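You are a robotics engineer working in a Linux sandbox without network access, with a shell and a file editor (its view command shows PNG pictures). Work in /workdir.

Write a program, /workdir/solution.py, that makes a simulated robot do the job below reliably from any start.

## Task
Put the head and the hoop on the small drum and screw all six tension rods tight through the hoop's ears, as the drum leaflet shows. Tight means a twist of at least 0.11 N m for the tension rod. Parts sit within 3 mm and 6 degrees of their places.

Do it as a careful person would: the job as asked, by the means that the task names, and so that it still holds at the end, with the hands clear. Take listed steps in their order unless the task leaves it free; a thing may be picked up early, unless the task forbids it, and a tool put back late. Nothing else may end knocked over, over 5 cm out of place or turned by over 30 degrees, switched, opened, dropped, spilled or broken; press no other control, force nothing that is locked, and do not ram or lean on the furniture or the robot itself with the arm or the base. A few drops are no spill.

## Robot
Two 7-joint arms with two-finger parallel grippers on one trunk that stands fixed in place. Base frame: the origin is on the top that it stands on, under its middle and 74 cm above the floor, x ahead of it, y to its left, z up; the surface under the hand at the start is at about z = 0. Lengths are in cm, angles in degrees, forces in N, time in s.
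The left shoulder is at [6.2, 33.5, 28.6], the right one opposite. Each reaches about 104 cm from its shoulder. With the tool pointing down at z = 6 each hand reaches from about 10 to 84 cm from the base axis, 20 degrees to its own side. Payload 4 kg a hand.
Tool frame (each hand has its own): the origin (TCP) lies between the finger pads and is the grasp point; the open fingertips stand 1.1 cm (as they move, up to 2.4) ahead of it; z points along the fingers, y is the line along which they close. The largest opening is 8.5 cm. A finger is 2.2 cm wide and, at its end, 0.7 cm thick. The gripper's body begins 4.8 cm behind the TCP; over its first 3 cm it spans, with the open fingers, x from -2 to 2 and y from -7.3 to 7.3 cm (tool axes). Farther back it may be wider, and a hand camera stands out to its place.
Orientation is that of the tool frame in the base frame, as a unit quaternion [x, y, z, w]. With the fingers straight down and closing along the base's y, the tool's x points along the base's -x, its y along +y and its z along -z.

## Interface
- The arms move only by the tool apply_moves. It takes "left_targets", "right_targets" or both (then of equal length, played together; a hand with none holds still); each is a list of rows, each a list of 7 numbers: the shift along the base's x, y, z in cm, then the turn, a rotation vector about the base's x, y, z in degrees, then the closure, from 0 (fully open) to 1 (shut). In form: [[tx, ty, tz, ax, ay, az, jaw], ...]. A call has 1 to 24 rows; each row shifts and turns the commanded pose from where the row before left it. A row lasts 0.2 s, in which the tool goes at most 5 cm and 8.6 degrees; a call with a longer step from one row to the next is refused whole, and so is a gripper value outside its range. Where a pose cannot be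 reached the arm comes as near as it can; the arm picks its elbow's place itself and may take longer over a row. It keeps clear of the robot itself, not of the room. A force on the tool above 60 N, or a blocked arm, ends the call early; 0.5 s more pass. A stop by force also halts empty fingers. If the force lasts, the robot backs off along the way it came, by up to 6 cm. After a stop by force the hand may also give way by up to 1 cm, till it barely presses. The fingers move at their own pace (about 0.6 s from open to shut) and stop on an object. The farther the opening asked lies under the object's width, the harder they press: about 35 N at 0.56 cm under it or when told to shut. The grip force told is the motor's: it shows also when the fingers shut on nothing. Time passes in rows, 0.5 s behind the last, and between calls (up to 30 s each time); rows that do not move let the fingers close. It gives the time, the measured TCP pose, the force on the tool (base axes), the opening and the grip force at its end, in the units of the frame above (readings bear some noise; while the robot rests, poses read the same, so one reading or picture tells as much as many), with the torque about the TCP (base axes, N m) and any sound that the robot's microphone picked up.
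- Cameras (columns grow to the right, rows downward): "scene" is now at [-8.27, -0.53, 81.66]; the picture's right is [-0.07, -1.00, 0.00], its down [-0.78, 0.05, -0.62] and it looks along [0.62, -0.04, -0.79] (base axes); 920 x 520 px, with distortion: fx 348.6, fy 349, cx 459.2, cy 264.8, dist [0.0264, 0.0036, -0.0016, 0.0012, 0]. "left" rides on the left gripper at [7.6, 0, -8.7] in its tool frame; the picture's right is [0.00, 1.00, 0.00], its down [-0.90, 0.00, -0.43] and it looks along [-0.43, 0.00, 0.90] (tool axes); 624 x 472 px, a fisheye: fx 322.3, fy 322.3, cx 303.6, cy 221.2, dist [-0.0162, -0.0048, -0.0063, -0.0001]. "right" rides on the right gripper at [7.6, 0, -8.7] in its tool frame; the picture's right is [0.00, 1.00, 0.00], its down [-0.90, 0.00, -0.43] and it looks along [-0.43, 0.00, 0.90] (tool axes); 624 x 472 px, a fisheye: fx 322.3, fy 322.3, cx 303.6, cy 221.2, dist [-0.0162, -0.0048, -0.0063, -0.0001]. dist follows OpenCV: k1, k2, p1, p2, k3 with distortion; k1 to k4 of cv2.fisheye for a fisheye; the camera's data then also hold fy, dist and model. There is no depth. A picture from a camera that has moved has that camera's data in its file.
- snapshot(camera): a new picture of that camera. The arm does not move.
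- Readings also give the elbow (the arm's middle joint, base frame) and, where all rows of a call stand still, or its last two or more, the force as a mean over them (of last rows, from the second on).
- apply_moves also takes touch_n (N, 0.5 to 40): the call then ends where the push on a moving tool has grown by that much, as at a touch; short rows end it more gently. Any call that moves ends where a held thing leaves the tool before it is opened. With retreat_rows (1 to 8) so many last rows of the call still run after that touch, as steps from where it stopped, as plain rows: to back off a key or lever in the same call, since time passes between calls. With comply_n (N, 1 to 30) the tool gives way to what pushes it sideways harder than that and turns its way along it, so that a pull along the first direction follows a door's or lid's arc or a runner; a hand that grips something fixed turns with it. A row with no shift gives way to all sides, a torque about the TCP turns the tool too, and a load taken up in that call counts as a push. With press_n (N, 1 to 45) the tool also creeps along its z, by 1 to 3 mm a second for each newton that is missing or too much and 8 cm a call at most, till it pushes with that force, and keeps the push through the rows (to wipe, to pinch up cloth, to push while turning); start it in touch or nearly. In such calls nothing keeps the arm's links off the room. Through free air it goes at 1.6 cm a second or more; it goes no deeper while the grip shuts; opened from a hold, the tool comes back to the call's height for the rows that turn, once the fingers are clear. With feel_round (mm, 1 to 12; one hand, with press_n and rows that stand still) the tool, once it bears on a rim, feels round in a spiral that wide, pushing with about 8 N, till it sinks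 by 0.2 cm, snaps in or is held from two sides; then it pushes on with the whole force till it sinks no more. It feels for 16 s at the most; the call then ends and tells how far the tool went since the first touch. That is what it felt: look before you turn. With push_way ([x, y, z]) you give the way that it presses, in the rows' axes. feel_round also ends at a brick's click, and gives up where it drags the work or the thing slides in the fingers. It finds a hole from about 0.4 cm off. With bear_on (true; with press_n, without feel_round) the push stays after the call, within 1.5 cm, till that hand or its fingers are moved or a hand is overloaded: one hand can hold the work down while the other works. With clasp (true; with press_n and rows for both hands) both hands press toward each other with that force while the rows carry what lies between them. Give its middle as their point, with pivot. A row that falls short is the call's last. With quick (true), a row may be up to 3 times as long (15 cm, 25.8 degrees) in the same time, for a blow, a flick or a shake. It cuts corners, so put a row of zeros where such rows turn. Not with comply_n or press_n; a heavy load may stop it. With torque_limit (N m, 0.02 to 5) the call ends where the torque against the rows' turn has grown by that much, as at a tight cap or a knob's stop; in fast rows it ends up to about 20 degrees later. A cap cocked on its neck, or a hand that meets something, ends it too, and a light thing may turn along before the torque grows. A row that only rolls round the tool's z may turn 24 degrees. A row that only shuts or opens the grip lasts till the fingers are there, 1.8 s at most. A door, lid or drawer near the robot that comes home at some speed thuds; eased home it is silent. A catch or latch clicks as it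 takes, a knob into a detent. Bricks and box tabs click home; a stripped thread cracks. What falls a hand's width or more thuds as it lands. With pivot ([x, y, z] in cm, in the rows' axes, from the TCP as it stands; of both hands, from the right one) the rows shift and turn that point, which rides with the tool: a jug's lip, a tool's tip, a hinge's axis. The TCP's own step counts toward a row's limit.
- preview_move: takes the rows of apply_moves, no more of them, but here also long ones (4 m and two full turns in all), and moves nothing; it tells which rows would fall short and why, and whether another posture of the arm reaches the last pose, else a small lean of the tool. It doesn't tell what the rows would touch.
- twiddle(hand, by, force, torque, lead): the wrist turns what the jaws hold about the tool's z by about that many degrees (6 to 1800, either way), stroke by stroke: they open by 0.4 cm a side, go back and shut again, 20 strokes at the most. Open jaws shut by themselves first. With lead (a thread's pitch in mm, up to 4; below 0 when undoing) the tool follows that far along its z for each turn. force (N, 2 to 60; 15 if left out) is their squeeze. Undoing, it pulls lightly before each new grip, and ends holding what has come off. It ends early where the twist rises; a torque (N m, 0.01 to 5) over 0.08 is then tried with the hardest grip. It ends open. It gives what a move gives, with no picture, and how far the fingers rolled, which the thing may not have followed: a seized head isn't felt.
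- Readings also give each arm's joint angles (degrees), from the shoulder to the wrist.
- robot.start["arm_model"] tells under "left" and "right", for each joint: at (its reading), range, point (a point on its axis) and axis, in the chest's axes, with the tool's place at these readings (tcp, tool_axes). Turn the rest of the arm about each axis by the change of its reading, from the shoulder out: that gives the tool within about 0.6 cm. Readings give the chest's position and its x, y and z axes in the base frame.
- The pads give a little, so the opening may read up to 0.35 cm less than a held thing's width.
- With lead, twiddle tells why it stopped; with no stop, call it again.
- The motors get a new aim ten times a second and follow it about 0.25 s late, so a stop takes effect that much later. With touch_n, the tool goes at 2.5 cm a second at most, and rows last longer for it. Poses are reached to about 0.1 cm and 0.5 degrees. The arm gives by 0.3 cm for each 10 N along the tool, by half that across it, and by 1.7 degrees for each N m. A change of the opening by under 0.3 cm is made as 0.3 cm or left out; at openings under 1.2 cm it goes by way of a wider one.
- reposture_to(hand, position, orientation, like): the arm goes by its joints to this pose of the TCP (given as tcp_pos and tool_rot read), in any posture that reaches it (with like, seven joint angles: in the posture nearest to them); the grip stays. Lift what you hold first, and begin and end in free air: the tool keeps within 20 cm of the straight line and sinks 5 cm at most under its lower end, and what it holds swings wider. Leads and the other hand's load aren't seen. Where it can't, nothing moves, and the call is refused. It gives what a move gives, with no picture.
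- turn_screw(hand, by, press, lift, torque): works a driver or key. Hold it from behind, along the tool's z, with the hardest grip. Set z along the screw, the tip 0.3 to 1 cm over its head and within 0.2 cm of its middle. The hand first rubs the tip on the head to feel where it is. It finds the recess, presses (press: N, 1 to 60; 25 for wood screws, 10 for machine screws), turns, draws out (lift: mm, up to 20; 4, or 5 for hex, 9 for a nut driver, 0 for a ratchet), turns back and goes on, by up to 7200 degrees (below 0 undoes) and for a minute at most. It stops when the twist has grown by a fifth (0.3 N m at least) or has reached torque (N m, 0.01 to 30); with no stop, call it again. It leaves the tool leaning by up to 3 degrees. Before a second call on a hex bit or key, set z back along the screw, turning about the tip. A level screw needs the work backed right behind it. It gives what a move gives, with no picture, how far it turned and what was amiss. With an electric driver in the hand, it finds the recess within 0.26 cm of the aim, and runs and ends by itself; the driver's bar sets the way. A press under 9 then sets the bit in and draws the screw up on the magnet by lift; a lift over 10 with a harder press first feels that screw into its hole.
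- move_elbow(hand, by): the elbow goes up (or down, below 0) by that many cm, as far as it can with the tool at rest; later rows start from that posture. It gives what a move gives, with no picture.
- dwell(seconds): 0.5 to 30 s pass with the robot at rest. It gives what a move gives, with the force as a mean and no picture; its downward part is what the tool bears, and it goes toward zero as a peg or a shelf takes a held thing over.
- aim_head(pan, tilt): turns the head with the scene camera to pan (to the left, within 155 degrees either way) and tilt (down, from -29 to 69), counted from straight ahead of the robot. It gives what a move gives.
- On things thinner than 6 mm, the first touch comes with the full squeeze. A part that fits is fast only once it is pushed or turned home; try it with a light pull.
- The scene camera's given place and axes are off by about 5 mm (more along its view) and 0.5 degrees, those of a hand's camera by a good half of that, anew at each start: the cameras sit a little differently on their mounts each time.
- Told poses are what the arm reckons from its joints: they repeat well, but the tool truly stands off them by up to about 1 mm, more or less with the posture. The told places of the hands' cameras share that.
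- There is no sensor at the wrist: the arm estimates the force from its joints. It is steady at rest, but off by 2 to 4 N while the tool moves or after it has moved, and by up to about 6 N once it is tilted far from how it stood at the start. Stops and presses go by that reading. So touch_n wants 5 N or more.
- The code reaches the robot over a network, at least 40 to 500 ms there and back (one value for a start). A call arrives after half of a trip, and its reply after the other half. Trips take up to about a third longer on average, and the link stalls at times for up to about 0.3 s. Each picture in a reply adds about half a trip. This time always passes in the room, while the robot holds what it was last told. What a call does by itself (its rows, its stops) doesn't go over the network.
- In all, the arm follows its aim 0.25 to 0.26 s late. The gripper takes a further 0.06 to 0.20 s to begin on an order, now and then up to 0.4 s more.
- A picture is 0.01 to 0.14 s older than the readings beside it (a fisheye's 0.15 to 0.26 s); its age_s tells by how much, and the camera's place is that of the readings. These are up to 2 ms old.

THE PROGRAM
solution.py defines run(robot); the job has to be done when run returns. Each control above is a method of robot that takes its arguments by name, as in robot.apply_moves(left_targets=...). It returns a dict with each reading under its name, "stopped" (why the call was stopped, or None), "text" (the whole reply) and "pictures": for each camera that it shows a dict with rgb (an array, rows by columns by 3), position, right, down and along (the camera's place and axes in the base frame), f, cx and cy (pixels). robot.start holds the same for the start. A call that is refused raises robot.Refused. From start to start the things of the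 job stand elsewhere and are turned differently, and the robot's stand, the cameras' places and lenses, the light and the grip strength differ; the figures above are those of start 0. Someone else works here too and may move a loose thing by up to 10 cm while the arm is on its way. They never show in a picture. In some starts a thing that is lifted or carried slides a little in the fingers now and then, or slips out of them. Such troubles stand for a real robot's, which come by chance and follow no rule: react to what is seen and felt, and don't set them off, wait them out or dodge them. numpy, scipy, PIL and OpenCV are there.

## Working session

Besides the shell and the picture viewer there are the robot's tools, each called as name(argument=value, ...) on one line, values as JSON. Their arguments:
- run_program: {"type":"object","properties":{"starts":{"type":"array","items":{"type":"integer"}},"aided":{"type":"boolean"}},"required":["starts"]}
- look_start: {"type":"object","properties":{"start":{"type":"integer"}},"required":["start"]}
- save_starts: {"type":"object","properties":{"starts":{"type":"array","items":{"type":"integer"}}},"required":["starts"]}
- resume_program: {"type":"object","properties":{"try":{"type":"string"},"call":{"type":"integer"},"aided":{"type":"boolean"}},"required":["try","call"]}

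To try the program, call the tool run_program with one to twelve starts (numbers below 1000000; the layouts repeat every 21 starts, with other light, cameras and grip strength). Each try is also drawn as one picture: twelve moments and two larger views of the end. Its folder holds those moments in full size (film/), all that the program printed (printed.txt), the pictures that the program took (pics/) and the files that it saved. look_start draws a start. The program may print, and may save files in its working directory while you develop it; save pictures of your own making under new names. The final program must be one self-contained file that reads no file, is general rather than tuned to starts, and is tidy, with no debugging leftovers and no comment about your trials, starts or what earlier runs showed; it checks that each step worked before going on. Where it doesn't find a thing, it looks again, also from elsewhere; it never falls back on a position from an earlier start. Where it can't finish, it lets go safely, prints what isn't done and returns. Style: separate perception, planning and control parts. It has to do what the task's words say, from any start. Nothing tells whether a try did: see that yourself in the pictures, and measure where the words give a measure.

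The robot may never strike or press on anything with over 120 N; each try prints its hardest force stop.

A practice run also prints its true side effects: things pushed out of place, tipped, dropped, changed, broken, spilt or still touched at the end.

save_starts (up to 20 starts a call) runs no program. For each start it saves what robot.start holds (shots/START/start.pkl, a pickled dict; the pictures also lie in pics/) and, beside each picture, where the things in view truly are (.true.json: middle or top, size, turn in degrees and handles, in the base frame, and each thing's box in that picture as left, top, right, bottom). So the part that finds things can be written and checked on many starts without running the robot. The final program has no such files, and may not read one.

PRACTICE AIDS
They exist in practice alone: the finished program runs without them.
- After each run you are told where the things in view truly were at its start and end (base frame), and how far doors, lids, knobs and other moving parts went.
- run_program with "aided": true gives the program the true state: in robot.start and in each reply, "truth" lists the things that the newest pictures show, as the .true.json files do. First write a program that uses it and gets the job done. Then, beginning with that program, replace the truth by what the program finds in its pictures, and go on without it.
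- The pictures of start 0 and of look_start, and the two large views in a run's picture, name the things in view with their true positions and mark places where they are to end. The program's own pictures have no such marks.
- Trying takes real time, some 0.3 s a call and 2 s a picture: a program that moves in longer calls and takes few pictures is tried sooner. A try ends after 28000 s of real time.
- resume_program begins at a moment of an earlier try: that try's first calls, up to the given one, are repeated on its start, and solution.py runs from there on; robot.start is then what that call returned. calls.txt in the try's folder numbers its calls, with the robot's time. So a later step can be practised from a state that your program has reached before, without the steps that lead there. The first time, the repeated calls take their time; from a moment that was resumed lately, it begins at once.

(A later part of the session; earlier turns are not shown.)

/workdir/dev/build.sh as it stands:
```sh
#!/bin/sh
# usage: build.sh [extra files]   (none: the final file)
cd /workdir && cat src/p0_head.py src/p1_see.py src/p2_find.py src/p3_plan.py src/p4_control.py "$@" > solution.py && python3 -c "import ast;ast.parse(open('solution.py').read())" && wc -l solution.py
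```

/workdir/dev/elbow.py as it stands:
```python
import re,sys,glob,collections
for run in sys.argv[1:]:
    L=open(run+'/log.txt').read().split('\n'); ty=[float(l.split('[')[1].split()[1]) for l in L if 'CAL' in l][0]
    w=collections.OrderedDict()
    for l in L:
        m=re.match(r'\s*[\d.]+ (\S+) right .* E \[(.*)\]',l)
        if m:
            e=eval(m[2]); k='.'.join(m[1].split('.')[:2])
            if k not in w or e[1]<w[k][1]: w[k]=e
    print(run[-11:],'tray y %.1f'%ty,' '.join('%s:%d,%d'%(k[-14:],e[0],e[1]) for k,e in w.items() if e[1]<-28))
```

```bash
cd /workdir; python3 dev/elbow.py runs/020_start{0,1,2,3,5,7}; grep -il leant runs/020_start*/{printed.txt,log.txt,calls.txt} 2>/dev/null; ls runs/020_start2 | grep -v pkl; for s in 0 1 2 3 5 7; do echo == $s; grep -c . runs/020_start$s/log.txt; grep SAY runs/020_start$s/log.txt | cut -c1-160 | head -30; done
```

```text
/020_start0 tray y -1.4 TakePosture:22,-29 sureShell.find:22,-29 Shell.approach:23,-31 HeadOn.pick_up:32,-44 n.set_on_shell:28,-33 utHeadOn.check:23,-32 HoopOn.pick_up:23,-32 FitRod.g:23,-32 Rod.look_again:23,-32 tRod.take_wing:29,-29 pect.find_drum:25,-29 Withdraw:25,-29 Withdraw.park:25,-29
/020_start1 tray y -11.4 TakePosture:22,-29 sureShell.find:22,-29 Shell.approach:23,-33 HeadOn.pick_up:31,-48 n.set_on_shell:28,-36 utHeadOn.check:22,-35 HoopOn.pick_up:22,-35 FitRod.g:22,-35 Rod.look_again:22,-35
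/020_start2 tray y 8.5 TakePosture:22,-29 sureShell.find:22,-29 HeadOn.pick_up:32,-41 n.set_on_shell:29,-29
/020_start3 tray y 8.6 TakePosture:22,-29 sureShell.find:22,-29 HeadOn.pick_up:32,-41 n.set_on_shell:29,-29
/020_start5 tray y 8.6 TakePosture:22,-29 sureShell.find:22,-29 PutHeadOn.g:32,-41 n.set_on_shell:29,-29 recover:31,-40 ecover.release:30,-41
/020_start7 tray y -6.5 TakePosture:22,-29 sureShell.find:22,-29 Shell.approach:18,-32 HeadOn.pick_up:28,-47 n.set_on_shell:24,-36 utHeadOn.check:18,-34 HoopOn.pick_up:18,-33 FitRod.pick_up:19,-34 Rod.look_again:19,-34 FitRod.set_in:10,-30 itRod.screw_in:29,-32 recover:27,-29 recover.rise:24,-30 tRod.take_wing:26,-29 give_up:34,-29 ive_up.recover:34,-29
calls.txt
film
film.png
log.txt
pics
printed.txt
solution.py
== 0
1511
SAY DROP over rack [63.81 13.61 12.5 ]
  178.1 SAY Trouble while screwing in rod 1: the rod has slipped
SAY DROP over rack [63.84 13.65 12.55]
  208.5 SAY Trouble while screwing in rod 1: the rod has slipped
SAY DROP at lug look [55.99 12.32 21.58]
  240.4 SAY Trouble while screwing in rod 1: the rod has slipped
  257.6 SAY Trouble while screwing in rod 1: the rod is not where it was seen
SAY DROP at lug look [56.01 12.4  21.63]
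  290.9 SAY Trouble while screwing in rod 1: the rod has slipped
SAY DROP over ear [ 50.01 -10.95  17.16]
  323.9 SAY Trouble while screwing in rod 2: the rod has slipped
  497.7 SAY Rod 2 is tight: it has borne 0.48 N m.
  511.0 SAY Trouble while screwing in rod 3: the fingers have missed the wing
  535.5 SAY Trouble while screwing in rod 3: the fingers have missed the wing
SAY DROP over ear [61.84 -0.48 17.28]
  579.4 SAY Trouble while screwing in rod 3: the rod has slipped
  615.4 SAY Trouble while screwing in rod 3: a hand fell short of its aim
  765.3 SAY Rod 3 is tight: it has borne 0.51 N m.
SAY DROP over ear [44.33 -0.56 17.19]
  795.3 SAY Trouble while screwing in rod 4: the rod has slipped
  963.1 SAY Rod 4 is tight: it has borne 0.50 N m.
SAY DROP over ear [48.84  7.31 17.18]
  994.0 SAY Trouble while screwing in rod 5: the rod has slipped
 1163.7 SAY Rod 5 is tight: it has borne 0.38 N m.
 1184.0 SAY Trouble while screwing in rod 6: no rod is to be seen
 1211.0 SAY Trouble while screwing in rod 6: no rod is to be seen
 1240.8 SAY Trouble while screwing in rod 6: no rod is to be seen
 1268.5 SAY Trouble while screwing in rod 6: no rod is to be seen
 1297.7 SAY Trouble while screwing in rod 6: no rod is to be seen
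 1312.4 SAY Not done: screwing in rod 1; screwing in rod 6
== 1
1253
SAY DROP over rack [63.81  3.61 12.52]
  202.2 SAY Trouble while screwing in rod 1: the rod has slipped
SAY DROP over rack [63.8   3.65 12.48]
  236.8 SAY Trouble while screwing in rod 1: the rod has slipped
SAY DROP at lug look [56.    2.46 21.64]
  272.9 SAY Trouble while screwing in rod 1: the rod has slipped
SAY DROP at lug look [56.03  2.42 21.64]
  309.2 SAY Trouble while screwing in rod 1: the rod has slipped
SAY DROP over ear [49.91 -2.13 17.21]
  358.6 SAY Trouble while screwing in rod 1: the rod has slipped
SAY DROP over ear [ 49.86 -20.64  17.2 ]
  404.7 SAY Trouble while screwing in rod 2: the rod has slipped
SAY DROP over ear [ 49.85 -20.62  17.27]
  460.7 SAY Trouble while screwing in rod 2: the rod does not go through the ear
SAY DROP over ear [ 50.68 -20.7   18.1 ]
  491.6 SAY Trouble while screwing in rod 2: the rod has slipped
  518.8 SAY Trouble while screwing in rod 2: the fingers have missed the wing
  545.7 SAY Trouble while screwing in rod 2: the fingers have missed the wing
  566.1 SAY Trouble while screwing in rod 3: the fingers have missed the wing
  594.8 SAY Trouble while screwing in rod 3: the fingers have missed the wing
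  621.9 SAY Trouble while screwing in rod 3: the fingers have missed the wing
  649.2 SAY Trouble while screwing in rod 3: the fingers have missed the wing
  676.5 SAY Trouble while screwing in rod 3: the fingers have missed the wing
  695.2 SAY Trouble while screwing in rod 4: the fingers have missed the wing
  722.6 SAY Trouble while screwing in rod 4: the fingers have missed the wing
  749.8 SAY Trouble while screwing in rod 4: the fingers have missed the wing
  776.8 SAY Trouble while screwing in rod 4: the fingers have missed the wing
  797.3 SAY Trouble while screwing in rod 4: the rod is not where it was seen
  817.2 SAY Trouble while screwing in rod 5: the fingers have missed the wing
  844.3 SAY Trouble while screwing in rod 5: the fingers have missed the wing
== 2
753
  394.1 SAY Rod 1 is tight: it has borne 0.56 N m.
  585.8 SAY Rod 2 is tight: it has borne 0.54 N m.
  608.0 SAY Trouble while screwing in rod 3: a hand fell short of its aim
  611.7 SAY Trouble while screwing in rod 3: a hand fell short of its aim
  612.8 SAY Trouble while screwing in rod 3: a hand fell short of its aim
  614.0 SAY Trouble while screwing in rod 3: a hand fell short of its aim
  615.2 SAY Trouble while screwing in rod 3: a hand fell short of its aim
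  617.3 SAY Trouble while screwing in rod 3: a hand fell short of its aim
  619.6 SAY Trouble while screwing in rod 4: a hand fell short of its aim
  622.7 SAY Trouble while screwing in rod 4: a hand fell short of its aim
  625.8 SAY Trouble while screwing in rod 4: a hand fell short of its aim
  629.0 SAY Trouble while screwing in rod 4: a hand fell short of its aim
  632.3 SAY Trouble while screwing in rod 4: a hand fell short of its aim
  635.4 SAY Trouble while screwing in rod 5: a hand fell short of its aim
  637.0 SAY Trouble while screwing in rod 5: a hand fell short of its aim
  638.1 SAY Trouble while screwing in rod 5: a hand fell short of its aim
  639.3 SAY Trouble while screwing in rod 5: a hand fell short of its aim
  641.0 SAY Trouble while screwing in rod 5: a hand fell short of its aim
  642.6 SAY Trouble while screwing in rod 5: a hand fell short of its aim
  643.8 SAY Trouble while screwing in rod 5: a hand fell short of its aim
  644.9 SAY Trouble while screwing in rod 5: a hand fell short of its aim
  646.9 SAY Trouble while screwing in rod 5: a hand fell short of its aim
  648.4 SAY Trouble while screwing in rod 5: a hand fell short of its aim
  649.6 SAY Trouble while screwing in rod 5: a hand fell short of its aim
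  650.7 SAY Trouble while screwing in rod 5: a hand fell short of its aim
  652.3 SAY Trouble while screwing in rod 5: a hand fell short of its aim
  654.1 SAY Trouble while screwing in rod 5: a hand fell short of its aim
  655.2 SAY Trouble while screwing in rod 5: a hand fell short of its aim
  656.4 SAY Trouble while screwing in rod 5: a hand fell short of its aim
  658.1 SAY Trouble while screwing in rod 5: a hand fell short of its aim
== 3
276
SAY DROP hoop lifted [38.96 34.04 17.29]
  142.8 SAY Trouble while putting the hoop on: the hoop has slipped
SAY DROP hoop over drum [41.87  8.5  17.22]
  183.0 SAY Trouble while putting the hoop on: the hoop has slipped
  241.9 SAY The drum is assembled.
== 5
293
SAY DROP head
  109.6 SAY Trouble while putting the head on: the head has left the hands
  205.4 SAY Trouble while putting the hoop on: the hoop is not where it was seen
  263.3 SAY The drum is assembled.
== 7
17928
  193.5 SAY Trouble while screwing in rod 1: the fingers have missed the wing
  238.8 SAY Trouble while screwing in rod 1: the rod does not go through the ear
  266.6 SAY Trouble while screwing in rod 1: the rod has slipped
  299.3 SAY Trouble while screwing in rod 1: the rod does not go through the ear
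  323.6 SAY Trouble while screwing in rod 1: the rod has slipped
 1123.0 SAY Trouble while screwing in rod 2: the rod does not come tight
 1789.2 SAY Trouble while screwing in rod 2: the rod does not come tight
 2457.0 SAY Trouble while screwing in rod 2: the rod does not come tight
 3121.3 SAY Trouble while screwing in rod 2: the rod does not come tight
 3791.1 SAY Trouble while screwing in rod 2: the rod does not come tight
 4570.2 SAY Trouble while screwing in rod 3: the rod does not come tight
 5232.0 SAY Trouble while screwing in rod 3: the rod does not come tight
 5898.5 SAY Trouble while screwing in rod 3: the rod does not come tight
 6566.3 SAY Trouble while screwing in rod 3: the rod does not come tight
 7229.3 SAY Trouble while screwing in rod 3: the rod does not come tight
 8025.9 SAY Trouble while screwing in rod 4: the rod does not come tight
 8693.5 SAY Trouble while screwing in rod 4: the rod does not come tight
 9363.8 SAY Trouble while screwing in rod 4: the rod does not come tight
10034.3 SAY Trouble while screwing in rod 4: the rod does not come tight
10709.8 SAY Trouble while screwing in rod 4: the rod does not come tight
10750.9 SAY Trouble while screwing in rod 5: the fingers have missed the wing
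10786.9 SAY Trouble while screwing in rod 5: the drum is not where it was seen
10811.4 SAY Trouble while screwing in rod 5: the rod has slipped
10835.7 SAY Trouble while screwing in rod 5: the rod has slipped
10860.9 SAY Trouble while screwing in rod 5: the rod has slipped
11041.4 SAY Rod 6 is tight: it has borne 0.33 N m.
11058.5 SAY Trouble while checking the finished drum: not every rod is to be seen in its lug
11075.1 SAY Trouble while checking the finished drum: not every rod is to be seen in its lug
11090.3 SAY Trouble while checking the finished drum: not every rod is to be seen in its lug
11106.3 SAY Trouble while checking the finished drum: not every rod is to be seen in its lug
```

```bash
cd /workdir; dev/build.sh; timeout 500 python3 dev/mock.py 12 6; cp solution.py dev/old/final_021.py
```

```text
1448 solution.py
calls 550 Rod 1 is tight: it has borne 0.70 N m.
Rod 2 is tight: it has borne 0.70 N m.
Rod 3 is tight: it has borne 0.70 N m.
Rod 4 is tight: it has borne 0.70 N m.
Rod 5 is tight: it has borne 0.70 N m.
Rod 6 is tight: it has borne 0.70 N m.
The drum is assembled.

9 Rod 1 is tight: it has borne 0.70 N m.
9 Rod 2 is tight: it has borne 0.70 N m.
9 Rod 3 is tight: it has borne 0.70 N m.
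9 Rod 4 is tight: it has borne 0.70 N m.
9 Rod 6 is tight: it has borne 0.70 N m.
9 The drum is assembled.
```

run_program(starts=[18,19,21,25,27,30,32,39,40,43,44,45])

```text
start 18: the program ran to its end; ended at 1185 s after 626 calls; force stops 0; side effects: none; picture: runs/021_start18/film.png
truly, at the start (base frame, cm): drum head middle [47.0, -27.0, 4.5], turned 90.0 degrees; drum hoop middle [47.0, 24.0, 2.1], turned 90.0 degrees; tension rod middle [63.8, -16.5, 4.7], turned -180.0 degrees; tension rod middle [63.8, -23.0, 4.7], turned -180.0 degrees; tension rod middle [63.8, -29.5, 4.7], turned -180.0 degrees; tension rod middle [63.8, 13.5, 4.7], turned -180.0 degrees; tension rod middle [63.8, 20.0, 4.7], turned -180.0 degrees; tension rod middle [63.8, 26.5, 4.7], turned -180.0 degrees; small drum shell middle [50.0, -1.5, 5.3], turned 90.0 degrees; drum leaflet middle [20.3, 2.1, 13.3], turned 91.0 degrees; small drum tray middle [52.0, -1.5, 2.5], turned 90.0 degrees
truly, at the end (base frame, cm): drum head middle [50.0, -1.5, 9.0], turned 83.0 degrees; drum hoop middle [50.0, -1.5, 10.1], turned 83.0 degrees; tension rod middle [48.8, -10.8, 9.6], turned 82.0 degrees; tension rod middle [41.4, -5.1, 9.6], turned 83.0 degrees; tension rod middle [57.4, -7.2, 9.6], turned 83.0 degrees; tension rod middle [51.1, 7.7, 9.6], turned -97.0 degrees; tension rod middle [58.5, 2.1, 9.6], turned -98.0 degrees; tension rod middle [42.6, 4.1, 9.6], turned -97.0 degrees; small drum shell middle [50.0, -1.5, 5.3], turned 83.0 degrees; small drum tray middle [52.0, -1.5, 2.5], turned 90.0 degrees; drum leaflet middle [20.3, 2.1, 13.3], turned 91.0 degrees; reel deck zero button middle [59.2, -67.5, 15.4], slid to -0.0 (shut 0.0, open 0.2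)
truly, parts that move: reel deck zero button slides from 0 (shut) to 2 (open) mm: -0 at the start, -0 to -0 on the way, -0 at the end; reel deck stop button slides from 0 (shut) to 2 (open) mm: -0 at the start, -0 to -0 on the way, -0 at the end; reel deck play button slides from 0 (shut) to 2 (open) mm: -0 at the start, -0 to -0 on the way, -0 at the end; reel deck wind button slides from 0 (shut) to 2 (open) mm: -0 at the start, -0 to -0 on the way, -0 at the end; reel deck rewind button slides from 0 (shut) to 2 (open) mm: -0 at the start, -0 to -0 on the way, -0 at the end
Trouble while putting the hoop on: the hoop is not where it was seen
Rod 1 is tight: it has borne 0.48 N m.
Rod 2 is tight: it has borne 0.56 N m.
Rod 3 is tight: it has borne 0.60 N m.
Rod 4 is tight: it has borne 0.58 N m.
Rod 5 is tight: it has borne 0.46 N m.
Rod 6 is tight: it has borne 0.60 N m.
The drum is assembled.

start 19: the program ran to its end; ended at 1205 s after 627 calls; force stops 0; side effects: none; picture: runs/021_start19/film.png
truly, at the start (base frame, cm): drum head middle [47.0, -17.0, 4.5], turned 90.0 degrees; drum hoop middle [47.0, 34.0, 2.1], turned 90.0 degrees; tension rod middle [63.8, -6.5, 4.7], turned -180.0 degrees; tension rod middle [63.8, -13.0, 4.7], turned -180.0 degrees; tension rod middle [63.8, -19.5, 4.7], turned -180.0 degrees; tension rod middle [63.8, 23.5, 4.7], turned -180.0 degrees; tension rod middle [63.8, 30.0, 4.7], turned -180.0 degrees; tension rod middle [63.8, 36.5, 4.7], turned -180.0 degrees; drum leaflet middle [19.0, 2.5, 13.3], turned 100.0 degrees; small drum shell middle [50.0, 8.5, 5.3], turned 90.0 degrees; small drum tray middle [52.0, 8.5, 2.5], turned 90.0 degrees
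truly, at the end (base frame, cm): drum head middle [50.1, 8.5, 9.0], turned 88.0 degrees; drum hoop middle [50.0, 8.5, 10.1], turned 87.0 degrees; tension rod middle [49.5, -0.8, 9.6], turned 87.0 degrees; tension rod middle [41.8, 4.3, 9.6], turned 87.0 degrees; tension rod middle [57.8, 3.4, 9.6], turned 87.0 degrees; tension rod middle [50.5, 17.8, 9.6], turned -93.0 degrees; tension rod middle [58.3, 12.7, 9.6], turned -93.0 degrees; tension rod middle [42.2, 13.6, 9.6], turned -93.0 degrees; small drum shell middle [50.0, 8.5, 5.3], turned 87.0 degrees; small drum tray middle [52.0, 8.5, 2.5], turned 90.0 degrees; drum leaflet middle [19.0, 2.5, 13.3], turned 100.0 degrees; reel deck zero button middle [59.2, -57.5, 15.4], slid to -0.0 (shut 0.0, open 0.2)
truly, parts that move: reel deck zero button slides from 0 (shut) to 2 (open) mm: -0 at the start, -0 to -0 on the way, -0 at the end; reel deck stop button slides from 0 (shut) to 2 (open) mm: -0 at the start, -0 to -0 on the way, -0 at the end; reel deck play button slides from 0 (shut) to 2 (open) mm: -0 at the start, -0 to -0 on the way, -0 at the end; reel deck wind button slides from 0 (shut) to 2 (open) mm: -0 at the start, -0 to -0 on the way, -0 at the end; reel deck rewind button slides from 0 (shut) to 2 (open) mm: -0 at the start, -0 to -0 on the way, -0 at the end
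Rod 1 is tight: it has borne 0.49 N m.
Rod 2 is tight: it has borne 0.44 N m.
Rod 3 is tight: it has borne 0.41 N m.
Rod 4 is tight: it has borne 0.45 N m.
Rod 5 is tight: it has borne 0.47 N m.
Rod 6 is tight: it has borne 0.65 N m.
The drum is assembled.

start 21: the program ran to its end; ended at 1232 s after 613 calls; force stops 0; side effects: none; picture: runs/021_start21/film.png
truly, at the start (base frame, cm): drum head middle [47.0, -27.0, 4.5], turned 90.0 degrees; drum hoop middle [47.0, 24.0, 2.1], turned 90.0 degrees; tension rod middle [63.8, -16.5, 4.7], turned -180.0 degrees; tension rod middle [63.8, -23.0, 4.7], turned -180.0 degrees; tension rod middle [63.8, -29.5, 4.7], turned -180.0 degrees; tension rod middle [63.8, 13.5, 4.7], turned -180.0 degrees; tension rod middle [63.8, 20.0, 4.7], turned -180.0 degrees; tension rod middle [63.8, 26.5, 4.7], turned -180.0 degrees; small drum shell middle [50.0, -1.5, 5.3], turned 90.0 degrees; small drum tray middle [52.0, -1.5, 2.5], turned 90.0 degrees; drum leaflet middle [19.0, -2.2, 13.3], turned 84.0 degrees
truly, at the end (base frame, cm): drum head middle [50.1, -0.9, 9.0], turned 79.0 degrees; drum hoop middle [50.1, -0.8, 10.1], turned 80.0 degrees; tension rod middle [48.3, -10.0, 9.6], turned 79.0 degrees; tension rod middle [41.3, -3.9, 9.6], turned 79.0 degrees; tension rod middle [57.1, -6.9, 9.6], turned 79.0 degrees; tension rod middle [51.8, 8.3, 9.6], turned -101.0 degrees; tension rod middle [58.8, 2.2, 9.6], turned -101.0 degrees; tension rod middle [43.0, 5.2, 9.6], turned -101.0 degrees; small drum shell middle [50.0, -0.8, 5.3], turned 79.0 degrees; small drum tray middle [52.0, -1.5, 2.5], turned 90.0 degrees
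truly, parts that move: reel deck zero button slides from 0 (shut) to 2 (open) mm: -0 at the start, -0 to -0 on the way, -0 at the end; reel deck stop button slides from 0 (shut) to 2 (open) mm: -0 at the start, -0 to -0 on the way, -0 at the end; reel deck play button slides from 0 (shut) to 2 (open) mm: -0 at the start, -0 to -0 on the way, -0 at the end; reel deck wind button slides from 0 (shut) to 2 (open) mm: -0 at the start, -0 to -0 on the way, -0 at the end; reel deck rewind button slides from 0 (shut) to 2 (open) mm: -0 at the start, -0 to -0 on the way, -0 at the end
Rod 1 is tight: it has borne 0.67 N m.
Rod 2 is tight: it has borne 0.68 N m.
Rod 3 is tight: it has borne 0.80 N m.
Rod 4 is tight: it has borne 0.67 N m.
Rod 5 is tight: it has borne 0.65 N m.
Rod 6 is tight: it has borne 0.63 N m.
The drum is assembled.

start 25: the program ran to its end; ended at 1197 s after 644 calls; force stops 0; side effects: none; picture: runs/021_start25/film.png
truly, at the start (base frame, cm): drum head middle [42.0, -32.0, 4.5], turned 90.0 degrees; drum hoop middle [42.0, 19.0, 2.1], turned 90.0 degrees; tension rod middle [58.8, -21.5, 4.7], turned -180.0 degrees; tension rod middle [58.8, -28.0, 4.7], turned -180.0 degrees; tension rod middle [58.8, -34.5, 4.7], turned -180.0 degrees; tension rod middle [58.8, 8.5, 4.7], turned -180.0 degrees; tension rod middle [58.8, 15.0, 4.7], turned -180.0 degrees; tension rod middle [58.8, 21.5, 4.7], turned -180.0 degrees; small drum shell middle [45.0, -6.5, 5.3], turned 90.0 degrees; small drum tray middle [47.0, -6.5, 2.5], turned 90.0 degrees; drum leaflet middle [18.4, -3.1, 13.3], turned 92.0 degrees
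truly, at the end (base frame, cm): drum head middle [44.9, -6.3, 9.0], turned 80.0 degrees; drum hoop middle [44.9, -6.3, 10.1], turned 80.0 degrees; tension rod middle [43.2, -15.5, 9.6], turned 80.0 degrees; tension rod middle [36.1, -9.5, 9.6], turned 80.0 degrees; tension rod middle [51.9, -12.4, 9.6], turned 80.0 degrees; tension rod middle [46.5, 2.8, 9.6], turned -100.0 degrees; tension rod middle [53.6, -3.2, 9.6], turned -100.0 degrees; tension rod middle [37.7, -0.4, 9.6], turned 152.0 degrees; small drum shell middle [44.8, -6.4, 5.3], turned 80.0 degrees; small drum tray middle [47.0, -6.5, 2.5], turned 90.0 degrees; drum leaflet middle [18.4, -3.1, 13.3], turned 92.0 degrees; reel deck zero button middle [54.2, -72.5, 15.4], slid to -0.0 (shut 0.0, open 0.2)
truly, parts that move: reel deck zero button slides from 0 (shut) to 2 (open) mm: -0 at the start, -0 to -0 on the way, -0 at the end; reel deck stop button slides from 0 (shut) to 2 (open) mm: -0 at the start, -0 to -0 on the way, -0 at the end; reel deck play button slides from 0 (shut) to 2 (open) mm: -0 at the start, -0 to -0 on the way, -0 at the end; reel deck wind button slides from 0 (shut) to 2 (open) mm: -0 at the start, -0 to -0 on the way, -0 at the end; reel deck rewind button slides from 0 (shut) to 2 (open) mm: -0 at the start, -0 to -0 on the way, -0 at the end
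Rod 1 is tight: it has borne 0.62 N m.
Rod 2 is tight: it has borne 0.67 N m.
Rod 3 is tight: it has borne 0.59 N m.
Rod 4 is tight: it has borne 0.60 N m.
Rod 5 is tight: it has borne 0.65 N m.
Rod 6 is tight: it has borne 0.65 N m.
The drum is assembled.

start 27: the program ran to its end; ended at 1249 s after 604 calls; force stops 0; side effects: none; picture: runs/021_start27/film.png
truly, at the start (base frame, cm): drum head middle [47.0, -37.0, 4.5], turned 90.0 degrees; drum hoop middle [47.0, 14.0, 2.1], turned 90.0 degrees; tension rod middle [63.8, -26.5, 4.7], turned -180.0 degrees; tension rod middle [63.8, -33.0, 4.7], turned -180.0 degrees; tension rod middle [63.8, -39.5, 4.7], turned -180.0 degrees; tension rod middle [63.8, 3.5, 4.7], turned -180.0 degrees; tension rod middle [63.8, 10.0, 4.7], turned -180.0 degrees; tension rod middle [63.8, 16.5, 4.7], turned -180.0 degrees; small drum shell middle [50.0, -11.5, 5.3], turned 90.0 degrees; small drum tray middle [52.0, -11.5, 2.5], turned 90.0 degrees; drum leaflet middle [19.4, -3.2, 13.3], turned 98.0 degrees
truly, at the end (base frame, cm): drum head middle [50.2, -11.6, 9.0], turned 84.0 degrees; drum hoop middle [50.2, -11.6, 10.1], turned 84.0 degrees; tension rod middle [49.2, -20.8, 9.6], turned 84.0 degrees; tension rod middle [41.7, -15.3, 9.6], turned 84.0 degrees; tension rod middle [57.7, -17.0, 9.6], turned 84.0 degrees; tension rod middle [51.2, -2.3, 9.6], turned -96.0 degrees; tension rod middle [58.7, -7.8, 9.6], turned -96.0 degrees; tension rod middle [42.7, -6.1, 9.6], turned -97.0 degrees; small drum shell middle [50.2, -11.5, 5.3], turned 84.0 degrees; small drum tray middle [52.0, -11.5, 2.5], turned 90.0 degrees; drum leaflet middle [19.4, -3.2, 13.3], turned 98.0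 degrees; reel deck zero button middle [59.2, -77.5, 15.4], slid to -0.0 (shut 0.0, open 0.2)
truly, parts that move: reel deck zero button slides from 0 (shut) to 2 (open) mm: -0 at the start, -0 to -0 on the way, -0 at the end; reel deck stop button slides from 0 (shut) to 2 (open) mm: -0 at the start, -0 to -0 on the way, -0 at the end; reel deck play button slides from 0 (shut) to 2 (open) mm: -0 at the start, -0 to -0 on the way, -0 at the end
Rod 1 is tight: it has borne 0.64 N m.
Rod 2 is tight: it has borne 0.51 N m.
Rod 3 is tight: it has borne 0.42 N m.
Rod 4 is tight: it has borne 0.52 N m.
Rod 5 is tight: it has borne 0.47 N m.
Rod 6 is tight: it has borne 0.61 N m.
The drum is assembled.

start 30: the program ran to its end; ended at 1267 s after 687 calls; force stops 0; side effects: none; picture: runs/021_start30/film.png
truly, at the start (base frame, cm): drum head middle [47.0, -27.0, 4.5], turned 90.0 degrees; drum hoop middle [47.0, 24.0, 2.1], turned 90.0 degrees; tension rod middle [63.8, -16.5, 4.7], turned -180.0 degrees; tension rod middle [63.8, -23.0, 4.7], turned -180.0 degrees; tension rod middle [63.8, -29.5, 4.7], turned -180.0 degrees; tension rod middle [63.8, 13.5, 4.7], turned -180.0 degrees; tension rod middle [63.8, 20.0, 4.7], turned -180.0 degrees; tension rod middle [63.8, 26.5, 4.7], turned -180.0 degrees; small drum shell middle [50.0, -1.5, 5.3], turned 90.0 degrees; reel deck zero button middle [59.2, -67.5, 15.4], slid to -0.0 (shut 0.0, open 0.2); reel deck stop button middle [63.4, -67.5, 15.4], slid to -0.0 (shut 0.0, open 0.2); small drum tray middle [52.0, -1.5, 2.5], turned 90.0 degrees; drum leaflet middle [20.7, -2.3, 13.3], turned 94.0 degrees; reel deck play button middle [67.6, -67.5, 15.4], slid to -0.0 (shut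 0.0, open 0.2); reel deck wind button middle [71.8, -67.5, 15.4], slid to -0.0 (shut 0.0, open 0.2)
truly, at the end (base frame, cm): drum head middle [50.0, -1.4, 9.0], turned 87.0 degrees; drum hoop middle [50.0, -1.4, 10.1], turned 86.0 degrees; tension rod middle [49.2, -10.7, 9.6], turned 85.0 degrees; tension rod middle [41.6, -5.4, 9.6], turned 85.0 degrees; tension rod middle [57.6, -6.7, 9.6], turned 86.0 degrees; tension rod middle [50.8, 7.9, 9.6], turned 65.0 degrees; tension rod middle [58.4, 2.5, 9.6], turned -95.0 degrees; tension rod middle [42.3, 3.9, 9.6], turned -94.0 degrees; small drum shell middle [50.0, -1.4, 5.3], turned 85.0 degrees; small drum tray middle [52.0, -1.5, 2.5], turned 90.0 degrees; drum leaflet middle [20.7, -2.3, 13.3], turned 94.0 degrees; reel deck zero button middle [59.2, -67.5, 15.4], slid to -0.0 (shut 0.0, open 0.2)
truly, parts that move: reel deck zero button slides from 0 (shut) to 2 (open) mm: -0 at the start, -0 to -0 on the way, -0 at the end; reel deck stop button slides from 0 (shut) to 2 (open) mm: -0 at the start, -0 to -0 on the way, -0 at the end; reel deck play button slides from 0 (shut) to 2 (open) mm: -0 at the start, -0 to -0 on the way, -0 at the end; reel deck wind button slides from 0 (shut) to 2 (open) mm: -0 at the start, -0 to -0 on the way, -0 at the end
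Rod 1 is tight: it has borne 0.58 N m.
Rod 2 is tight: it has borne 0.52 N m.
Rod 3 is tight: it has borne 0.67 N m.
Rod 4 is tight: it has borne 0.62 N m.
Rod 5 is tight: it has borne 0.72 N m.
Rod 6 is tight: it has borne 0.82 N m.
The drum is assembled.

start 32: the program ran to its end; ended at 1164 s after 618 calls; force stops 0; side effects: none; picture: runs/021_start32/film.png
truly, at the start (base frame, cm): drum head middle [47.0, -27.0, 4.5], turned 90.0 degrees; drum hoop middle [47.0, 24.0, 2.1], turned 90.0 degrees; tension rod middle [63.8, -16.5, 4.7], turned -180.0 degrees; tension rod middle [63.8, -23.0, 4.7], turned -180.0 degrees; tension rod middle [63.8, -29.5, 4.7], turned -180.0 degrees; tension rod middle [63.8, 13.5, 4.7], turned -180.0 degrees; tension rod middle [63.8, 20.0, 4.7], turned -180.0 degrees; tension rod middle [63.8, 26.5, 4.7], turned -180.0 degrees; drum leaflet middle [21.1, -5.2, 13.3], turned 92.0 degrees; small drum shell middle [50.0, -1.5, 5.3], turned 90.0 degrees; reel deck zero button middle [59.2, -67.5, 15.4], slid to -0.0 (shut 0.0, open 0.2); small drum tray middle [52.0, -1.5, 2.5], turned 90.0 degrees; reel deck stop button middle [63.4, -67.5, 15.4], slid to -0.0 (shut 0.0, open 0.2); reel deck play button middle [67.6, -67.5, 15.4], slid to -0.0 (shut 0.0, open 0.2)
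truly, at the end (base frame, cm): drum head middle [49.8, -1.7, 9.0], turned 85.0 degrees; drum hoop middle [49.8, -1.7, 10.1], turned 85.0 degrees; tension rod middle [49.0, -11.0, 9.6], turned 85.0 degrees; tension rod middle [41.4, -5.6, 9.6], turned 85.0 degrees; tension rod middle [57.4, -7.0, 9.6], turned 85.0 degrees; tension rod middle [50.6, 7.6, 9.6], turned -95.0 degrees; tension rod middle [58.2, 2.2, 9.6], turned -95.0 degrees; tension rod middle [42.2, 3.6, 9.6], turned -95.0 degrees; small drum shell middle [49.8, -1.7, 5.3], turned 85.0 degrees; small drum tray middle [52.0, -1.5, 2.5], turned 90.0 degrees; drum leaflet middle [21.1, -5.2, 13.3], turned 92.0 degrees; reel deck zero button middle [59.2, -67.5, 15.4], slid to -0.0 (shut 0.0, open 0.2)
truly, parts that move: reel deck zero button slides from 0 (shut) to 2 (open) mm: -0 at the start, -0 to -0 on the way, -0 at the end; reel deck stop button slides from 0 (shut) to 2 (open) mm: -0 at the start, -0 to -0 on the way, -0 at the end; reel deck play button slides from 0 (shut) to 2 (open) mm: -0 at the start, -0 to -0 on the way, -0 at the end; reel deck wind button slides from 0 (shut) to 2 (open) mm: -0 at the start, -0 to -0 on the way, -0 at the end; reel deck rewind button slides from 0 (shut) to 2 (open) mm: -0 at the start, -0 to -0 on the way, -0 at the end
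Trouble while putting the hoop on: the hoop is not where it was seen
Rod 1 is tight: it has borne 0.39 N m.
Rod 2 is tight: it has borne 0.50 N m.
Rod 3 is tight: it has borne 0.53 N m.
Rod 4 is tight: it has borne 0.32 N m.
Rod 5 is tight: it has borne 0.39 N m.
Rod 6 is tight: it has borne 0.56 N m.
The drum is assembled.

start 39: the program ran to its end; ended at 1324 s after 613 calls; force stops 0; side effects: none; picture: runs/021_start39/film.png
truly, at the start (base frame, cm): drum head middle [47.0, -27.0, 4.5], turned 90.0 degrees; drum hoop middle [47.0, 24.0, 2.1], turned 90.0 degrees; tension rod middle [63.8, -16.5, 4.7], turned -180.0 degrees; tension rod middle [63.8, -23.0, 4.7], turned -180.0 degrees; tension rod middle [63.8, -29.5, 4.7], turned -180.0 degrees; tension rod middle [63.8, 13.5, 4.7], turned -180.0 degrees; tension rod middle [63.8, 20.0, 4.7], turned -180.0 degrees; tension rod middle [63.8, 26.5, 4.7], turned -180.0 degrees; small drum shell middle [50.0, -1.5, 5.3], turned 90.0 degrees; drum leaflet middle [20.3, 2.1, 13.3], turned 91.0 degrees; small drum tray middle [52.0, -1.5, 2.5], turned 90.0 degrees
truly, at the end (base frame, cm): drum head middle [49.8, -1.6, 9.0], turned 84.0 degrees; drum hoop middle [49.7, -1.5, 10.1], turned 84.0 degrees; tension rod middle [48.8, -10.8, 9.6], turned 83.0 degrees; tension rod middle [41.3, -5.3, 9.6], turned 84.0 degrees; tension rod middle [57.3, -7.1, 9.6], turned 84.0 degrees; tension rod middle [50.9, 7.7, 9.6], turned -96.0 degrees; tension rod middle [58.3, 2.1, 9.6], turned -97.0 degrees; tension rod middle [42.3, 4.0, 9.6], turned -97.0 degrees; small drum shell middle [49.8, -1.6, 5.3], turned 84.0 degrees; small drum tray middle [52.0, -1.5, 2.5], turned 90.0 degrees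; drum leaflet middle [20.3, 2.1, 13.3], turned 91.0 degrees; reel deck zero button middle [59.2, -67.5, 15.4], slid to -0.0 (shut 0.0, open 0.2)
truly, parts that move: reel deck zero button slides from 0 (shut) to 2 (open) mm: -0 at the start, -0 to -0 on the way, -0 at the end; reel deck stop button slides from 0 (shut) to 2 (open) mm: -0 at the start, -0 to -0 on the way, -0 at the end; reel deck play button slides from 0 (shut) to 2 (open) mm: -0 at the start, -0 to -0 on the way, -0 at the end; reel deck wind button slides from 0 (shut) to 2 (open) mm: -0 at the start, -0 to -0 on the way, -0 at the end; reel deck rewind button slides from 0 (shut) to 2 (open) mm: -0 at the start, -0 to -0 on the way, -0 at the end
Rod 1 is tight: it has borne 0.58 N m.
Rod 2 is tight: it has borne 0.42 N m.
Rod 3 is tight: it has borne 0.57 N m.
Rod 4 is tight: it has borne 0.52 N m.
Rod 5 is tight: it has borne 0.70 N m.
Rod 6 is tight: it has borne 0.61 N m.
The drum is assembled.

start 40: the program ran to its end; ended at 1182 s after 617 calls; force stops 0; side effects: none; picture: runs/021_start40/film.png
truly, at the start (base frame, cm): drum head middle [47.0, -17.0, 4.5], turned 90.0 degrees; drum hoop middle [47.0, 34.0, 2.1], turned 90.0 degrees; tension rod middle [63.8, -6.5, 4.7], turned -180.0 degrees; tension rod middle [63.8, -13.0, 4.7], turned -180.0 degrees; tension rod middle [63.8, -19.5, 4.7], turned -180.0 degrees; tension rod middle [63.8, 23.5, 4.7], turned -180.0 degrees; tension rod middle [63.8, 30.0, 4.7], turned -180.0 degrees; tension rod middle [63.8, 36.5, 4.7], turned -180.0 degrees; small drum shell middle [50.0, 8.5, 5.3], turned 90.0 degrees; small drum tray middle [52.0, 8.5, 2.5], turned 90.0 degrees; drum leaflet middle [19.0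, 2.5, 13.3], turned 100.0 degrees
truly, at the end (base frame, cm): drum head middle [50.1, 8.5, 9.0], turned 82.0 degrees; drum hoop middle [50.0, 8.5, 10.1], turned 83.0 degrees; tension rod middle [48.8, -0.7, 9.6], turned 82.0 degrees; tension rod middle [41.4, 5.0, 9.6], turned 83.0 degrees; tension rod middle [57.4, 2.8, 9.6], turned 82.0 degrees; tension rod middle [51.3, 17.7, 9.6], turned -98.0 degrees; tension rod middle [58.6, 12.0, 9.6], turned -97.0 degrees; tension rod middle [42.7, 14.2, 9.6], turned -97.0 degrees; small drum shell middle [50.0, 8.5, 5.3], turned 82.0 degrees; small drum tray middle [52.0, 8.5, 2.5], turned 90.0 degrees; drum leaflet middle [19.0, 2.5, 13.3], turned 100.0 degrees; reel deck zero button middle [59.2, -57.5, 15.4], slid to -0.0 (shut 0.0, open 0.2)
truly, parts that move: reel deck zero button slides from 0 (shut) to 2 (open) mm: -0 at the start, -0 to -0 on the way, -0 at the end; reel deck stop button slides from 0 (shut) to 2 (open) mm: -0 at the start, -0 to -0 on the way, -0 at the end; reel deck play button slides from 0 (shut) to 2 (open) mm: -0 at the start, -0 to -0 on the way, -0 at the end; reel deck wind button slides from 0 (shut) to 2 (open) mm: -0 at the start, -0 to -0 on the way, -0 at the end; reel deck rewind button slides from 0 (shut) to 2 (open) mm: -0 at the start, -0 to -0 on the way, -0 at the end
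Rod 1 is tight: it has borne 0.61 N m.
Rod 2 is tight: it has borne 0.50 N m.
Rod 3 is tight: it has borne 0.66 N m.
Rod 4 is tight: it has borne 0.51 N m.
Rod 5 is tight: it has borne 0.61 N m.
Rod 6 is tight: it has borne 0.53 N m.
The drum is assembled.

start 43: the program ran to its end; ended at 1291 s after 605 calls; force stops 0; side effects: none; picture: runs/021_start43/film.png
truly, at the start (base frame, cm): drum head middle [47.0, -37.0, 4.5], turned 90.0 degrees; drum hoop middle [47.0, 14.0, 2.1], turned 90.0 degrees; tension rod middle [63.8, -26.5, 4.7], turned -180.0 degrees; tension rod middle [63.8, -33.0, 4.7], turned -180.0 degrees; tension rod middle [63.8, -39.5, 4.7], turned -180.0 degrees; tension rod middle [63.8, 3.5, 4.7], turned -180.0 degrees; tension rod middle [63.8, 10.0, 4.7], turned -180.0 degrees; tension rod middle [63.8, 16.5, 4.7], turned -180.0 degrees; small drum shell middle [50.0, -11.5, 5.3], turned 90.0 degrees; reel deck zero button middle [59.2, -77.5, 15.4], slid to -0.0 (shut 0.0, open 0.2); drum leaflet middle [20.4, -3.1, 13.3], turned 84.0 degrees; reel deck stop button middle [63.4, -77.5, 15.4], slid to -0.0 (shut 0.0, open 0.2); small drum tray middle [52.0, -11.5, 2.5], turned 90.0 degrees; reel deck play button middle [67.6, -77.5, 15.4], slid to -0.0 (shut 0.0, open 0.2)
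truly, at the end (base frame, cm): drum head middle [50.1, -11.3, 9.0], turned 84.0 degrees; drum hoop middle [50.0, -11.3, 10.1], turned 84.0 degrees; tension rod middle [49.0, -20.6, 9.6], turned 84.0 degrees; tension rod middle [41.5, -15.1, 9.6], turned 84.0 degrees; tension rod middle [57.5, -16.8, 9.6], turned 84.0 degrees; tension rod middle [51.0, -2.1, 9.6], turned -97.0 degrees; tension rod middle [58.5, -7.6, 9.6], turned -96.0 degrees; tension rod middle [42.5, -5.9, 9.6], turned -96.0 degrees; small drum shell middle [50.0, -11.3, 5.3], turned 84.0 degrees; small drum tray middle [52.0, -11.5, 2.5], turned 90.0 degrees; drum leaflet middle [20.4, -3.1, 13.3], turned 84.0 degrees; reel deck zero button middle [59.2, -77.5, 15.4], slid to -0.0 (shut 0.0, open 0.2)
truly, parts that move: reel deck zero button slides from 0 (shut) to 2 (open) mm: -0 at the start, -0 to -0 on the way, -0 at the end; reel deck stop button slides from 0 (shut) to 2 (open) mm: -0 at the start, -0 to -0 on the way, -0 at the end; reel deck play button slides from 0 (shut) to 2 (open) mm: -0 at the start, -0 to -0 on the way, -0 at the end
Rod 1 is tight: it has borne 0.38 N m.
Rod 2 is tight: it has borne 0.65 N m.
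Rod 3 is tight: it has borne 0.45 N m.
Rod 4 is tight: it has borne 0.45 N m.
Rod 5 is tight: it has borne 0.36 N m.
Rod 6 is tight: it has borne 0.69 N m.
The drum is assembled.

start 44: the program ran to its end; ended at 1307 s after 628 calls; force stops 0; side effects: none; picture: runs/021_start44/film.png
truly, at the start (base frame, cm): drum head middle [47.0, -17.0, 4.5], turned 90.0 degrees; drum hoop middle [47.0, 34.0, 2.1], turned 90.0 degrees; tension rod middle [63.8, -6.5, 4.7], turned -180.0 degrees; tension rod middle [63.8, -13.0, 4.7], turned -180.0 degrees; tension rod middle [63.8, -19.5, 4.7], turned -180.0 degrees; tension rod middle [63.8, 23.5, 4.7], turned -180.0 degrees; tension rod middle [63.8, 30.0, 4.7], turned -180.0 degrees; tension rod middle [63.8, 36.5, 4.7], turned -180.0 degrees; small drum shell middle [50.0, 8.5, 5.3], turned 90.0 degrees; small drum tray middle [52.0, 8.5, 2.5], turned 90.0 degrees; drum leaflet middle [20.3, 1.8, 13.3], turned 87.0 degrees
truly, at the end (base frame, cm): drum head middle [49.8, 8.6, 9.0], turned 83.0 degrees; drum hoop middle [49.7, 8.5, 10.1], turned 84.0 degrees; tension rod middle [48.8, -0.7, 9.6], turned 84.0 degrees; tension rod middle [41.3, 4.8, 9.6], turned 84.0 degrees; tension rod middle [57.3, 3.0, 9.6], turned 84.0 degrees; tension rod middle [50.8, 17.8, 9.6], turned -96.0 degrees; tension rod middle [58.3, 12.2, 9.6], turned -96.0 degrees; tension rod middle [42.3, 14.0, 9.6], turned -96.0 degrees; small drum shell middle [49.8, 8.5, 5.3], turned 84.0 degrees; small drum tray middle [52.0, 8.5, 2.5], turned 90.0 degrees; drum leaflet middle [20.3, 1.8, 13.3], turned 87.0 degrees; reel deck zero button middle [59.2, -57.5, 15.4], slid to -0.0 (shut 0.0, open 0.2)
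truly, parts that move: reel deck zero button slides from 0 (shut) to 2 (open) mm: -0 at the start, -0 to -0 on the way, -0 at the end; reel deck stop button slides from 0 (shut) to 2 (open) mm: -0 at the start, -0 to -0 on the way, -0 at the end; reel deck play button slides from 0 (shut) to 2 (open) mm: -0 at the start, -0 to -0 on the way, -0 at the end; reel deck wind button slides from 0 (shut) to 2 (open) mm: -0 at the start, -0 to -0 on the way, -0 at the end; reel deck rewind button slides from 0 (shut) to 2 (open) mm: -0 at the start, -0 to -0 on the way, -0 at the end
Trouble while putting the hoop on: the hoop is not where it was seen
Trouble while putting the hoop on: stopped in row 6 (left hand): the held thing left the tool; the commanded pose is now the measured one
Rod 1 is tight: it has borne 0.53 N m.
Rod 2 is tight: it has borne 0.49 N m.
Rod 3 is tight: it has borne 0.58 N m.
Rod 4 is tight: it has borne 0.46 N m.
Rod 5 is tight: it has borne 0.57 N m.
Rod 6 is tight: it has borne 0.55 N m.
The drum is assembled.

start 45: the program ran to its end; ended at 1162 s after 600 calls; force stops 0; side effects: none; picture: runs/021_start45/film.png
truly, at the start (base frame, cm): drum head middle [47.0, -17.0, 4.5], turned 90.0 degrees; drum hoop middle [47.0, 34.0, 2.1], turned 90.0 degrees; tension rod middle [63.8, -6.5, 4.7], turned -180.0 degrees; tension rod middle [63.8, -13.0, 4.7], turned -180.0 degrees; tension rod middle [63.8, -19.5, 4.7], turned -180.0 degrees; tension rod middle [63.8, 23.5, 4.7], turned -180.0 degrees; tension rod middle [63.8, 30.0, 4.7], turned -180.0 degrees; tension rod middle [63.8, 36.5, 4.7], turned -180.0 degrees; small drum shell middle [50.0, 8.5, 5.3], turned 90.0 degrees; small drum tray middle [52.0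, 8.5, 2.5], turned 90.0 degrees; drum leaflet middle [19.3, -0.1, 13.3], turned 82.0 degrees
truly, at the end (base frame, cm): drum head middle [50.0, 8.5, 9.0], turned 87.0 degrees; drum hoop middle [50.0, 8.5, 10.1], turned 87.0 degrees; tension rod middle [49.5, -0.8, 9.6], turned 87.0 degrees; tension rod middle [41.7, 4.3, 9.6], turned 88.0 degrees; tension rod middle [57.8, 3.4, 9.6], turned 87.0 degrees; tension rod middle [50.5, 17.8, 9.6], turned -93.0 degrees; tension rod middle [58.3, 12.7, 9.6], turned -93.0 degrees; tension rod middle [42.2, 13.6, 9.6], turned -93.0 degrees; small drum shell middle [50.0, 8.5, 5.3], turned 87.0 degrees; small drum tray middle [52.0, 8.5, 2.5], turned 90.0 degrees; drum leaflet middle [19.3, -0.1, 13.3], turned 82.0 degrees; reel deck zero button middle [59.2, -57.5, 15.4], slid to -0.0 (shut 0.0, open 0.2)
truly, parts that move: reel deck zero button slides from 0 (shut) to 2 (open) mm: -0 at the start, -0 to -0 on the way, -0 at the end; reel deck stop button slides from 0 (shut) to 2 (open) mm: -0 at the start, -0 to -0 on the way, -0 at the end; reel deck play button slides from 0 (shut) to 2 (open) mm: -0 at the start, -0 to -0 on the way, -0 at the end; reel deck wind button slides from 0 (shut) to 2 (open) mm: -0 at the start, -0 to -0 on the way, -0 at the end; reel deck rewind button slides from 0 (shut) to 2 (open) mm: -0 at the start, -0 to -0 on the way, -0 at the end
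Rod 1 is tight: it has borne 0.44 N m.
Rod 2 is tight: it has borne 0.50 N m.
Rod 3 is tight: it has borne 0.52 N m.
Rod 4 is tight: it has borne 0.53 N m.
Rod 5 is tight: it has borne 0.44 N m.
Rod 6 is tight: it has borne 0.71 N m.
The drum is assembled.
```

```bash
cd /workdir; ls runs/021_start25; head -5 runs/021_start25/calls.txt | cut -c1-300; wc -l runs/021_start25/calls.txt; ls runs/021_start25/pics | head; ls runs/021_start25/film
```

```text
calls.txt
film
film.png
pics
printed.txt
solution.py
1 8.7 s reposture_to
2 17.0 s reposture_to
3 17.8 s apply_moves
4 18.9 s dwell
5 19.0 s snapshot
644 runs/021_start25/calls.txt
000_left.json
000_left.png
000_right.json
000_right.png
000_scene.json
000_scene.png
007_left.json
007_left.png
012_left.json
012_left.png
00_0s.png
01_41s.png
02_95s.png
03_139s.png
04_194s.png
05_274s.png
06_430s.png
07_595s.png
08_736s.png
09_860s.png
10_1060s.png
11_1197s.png
```

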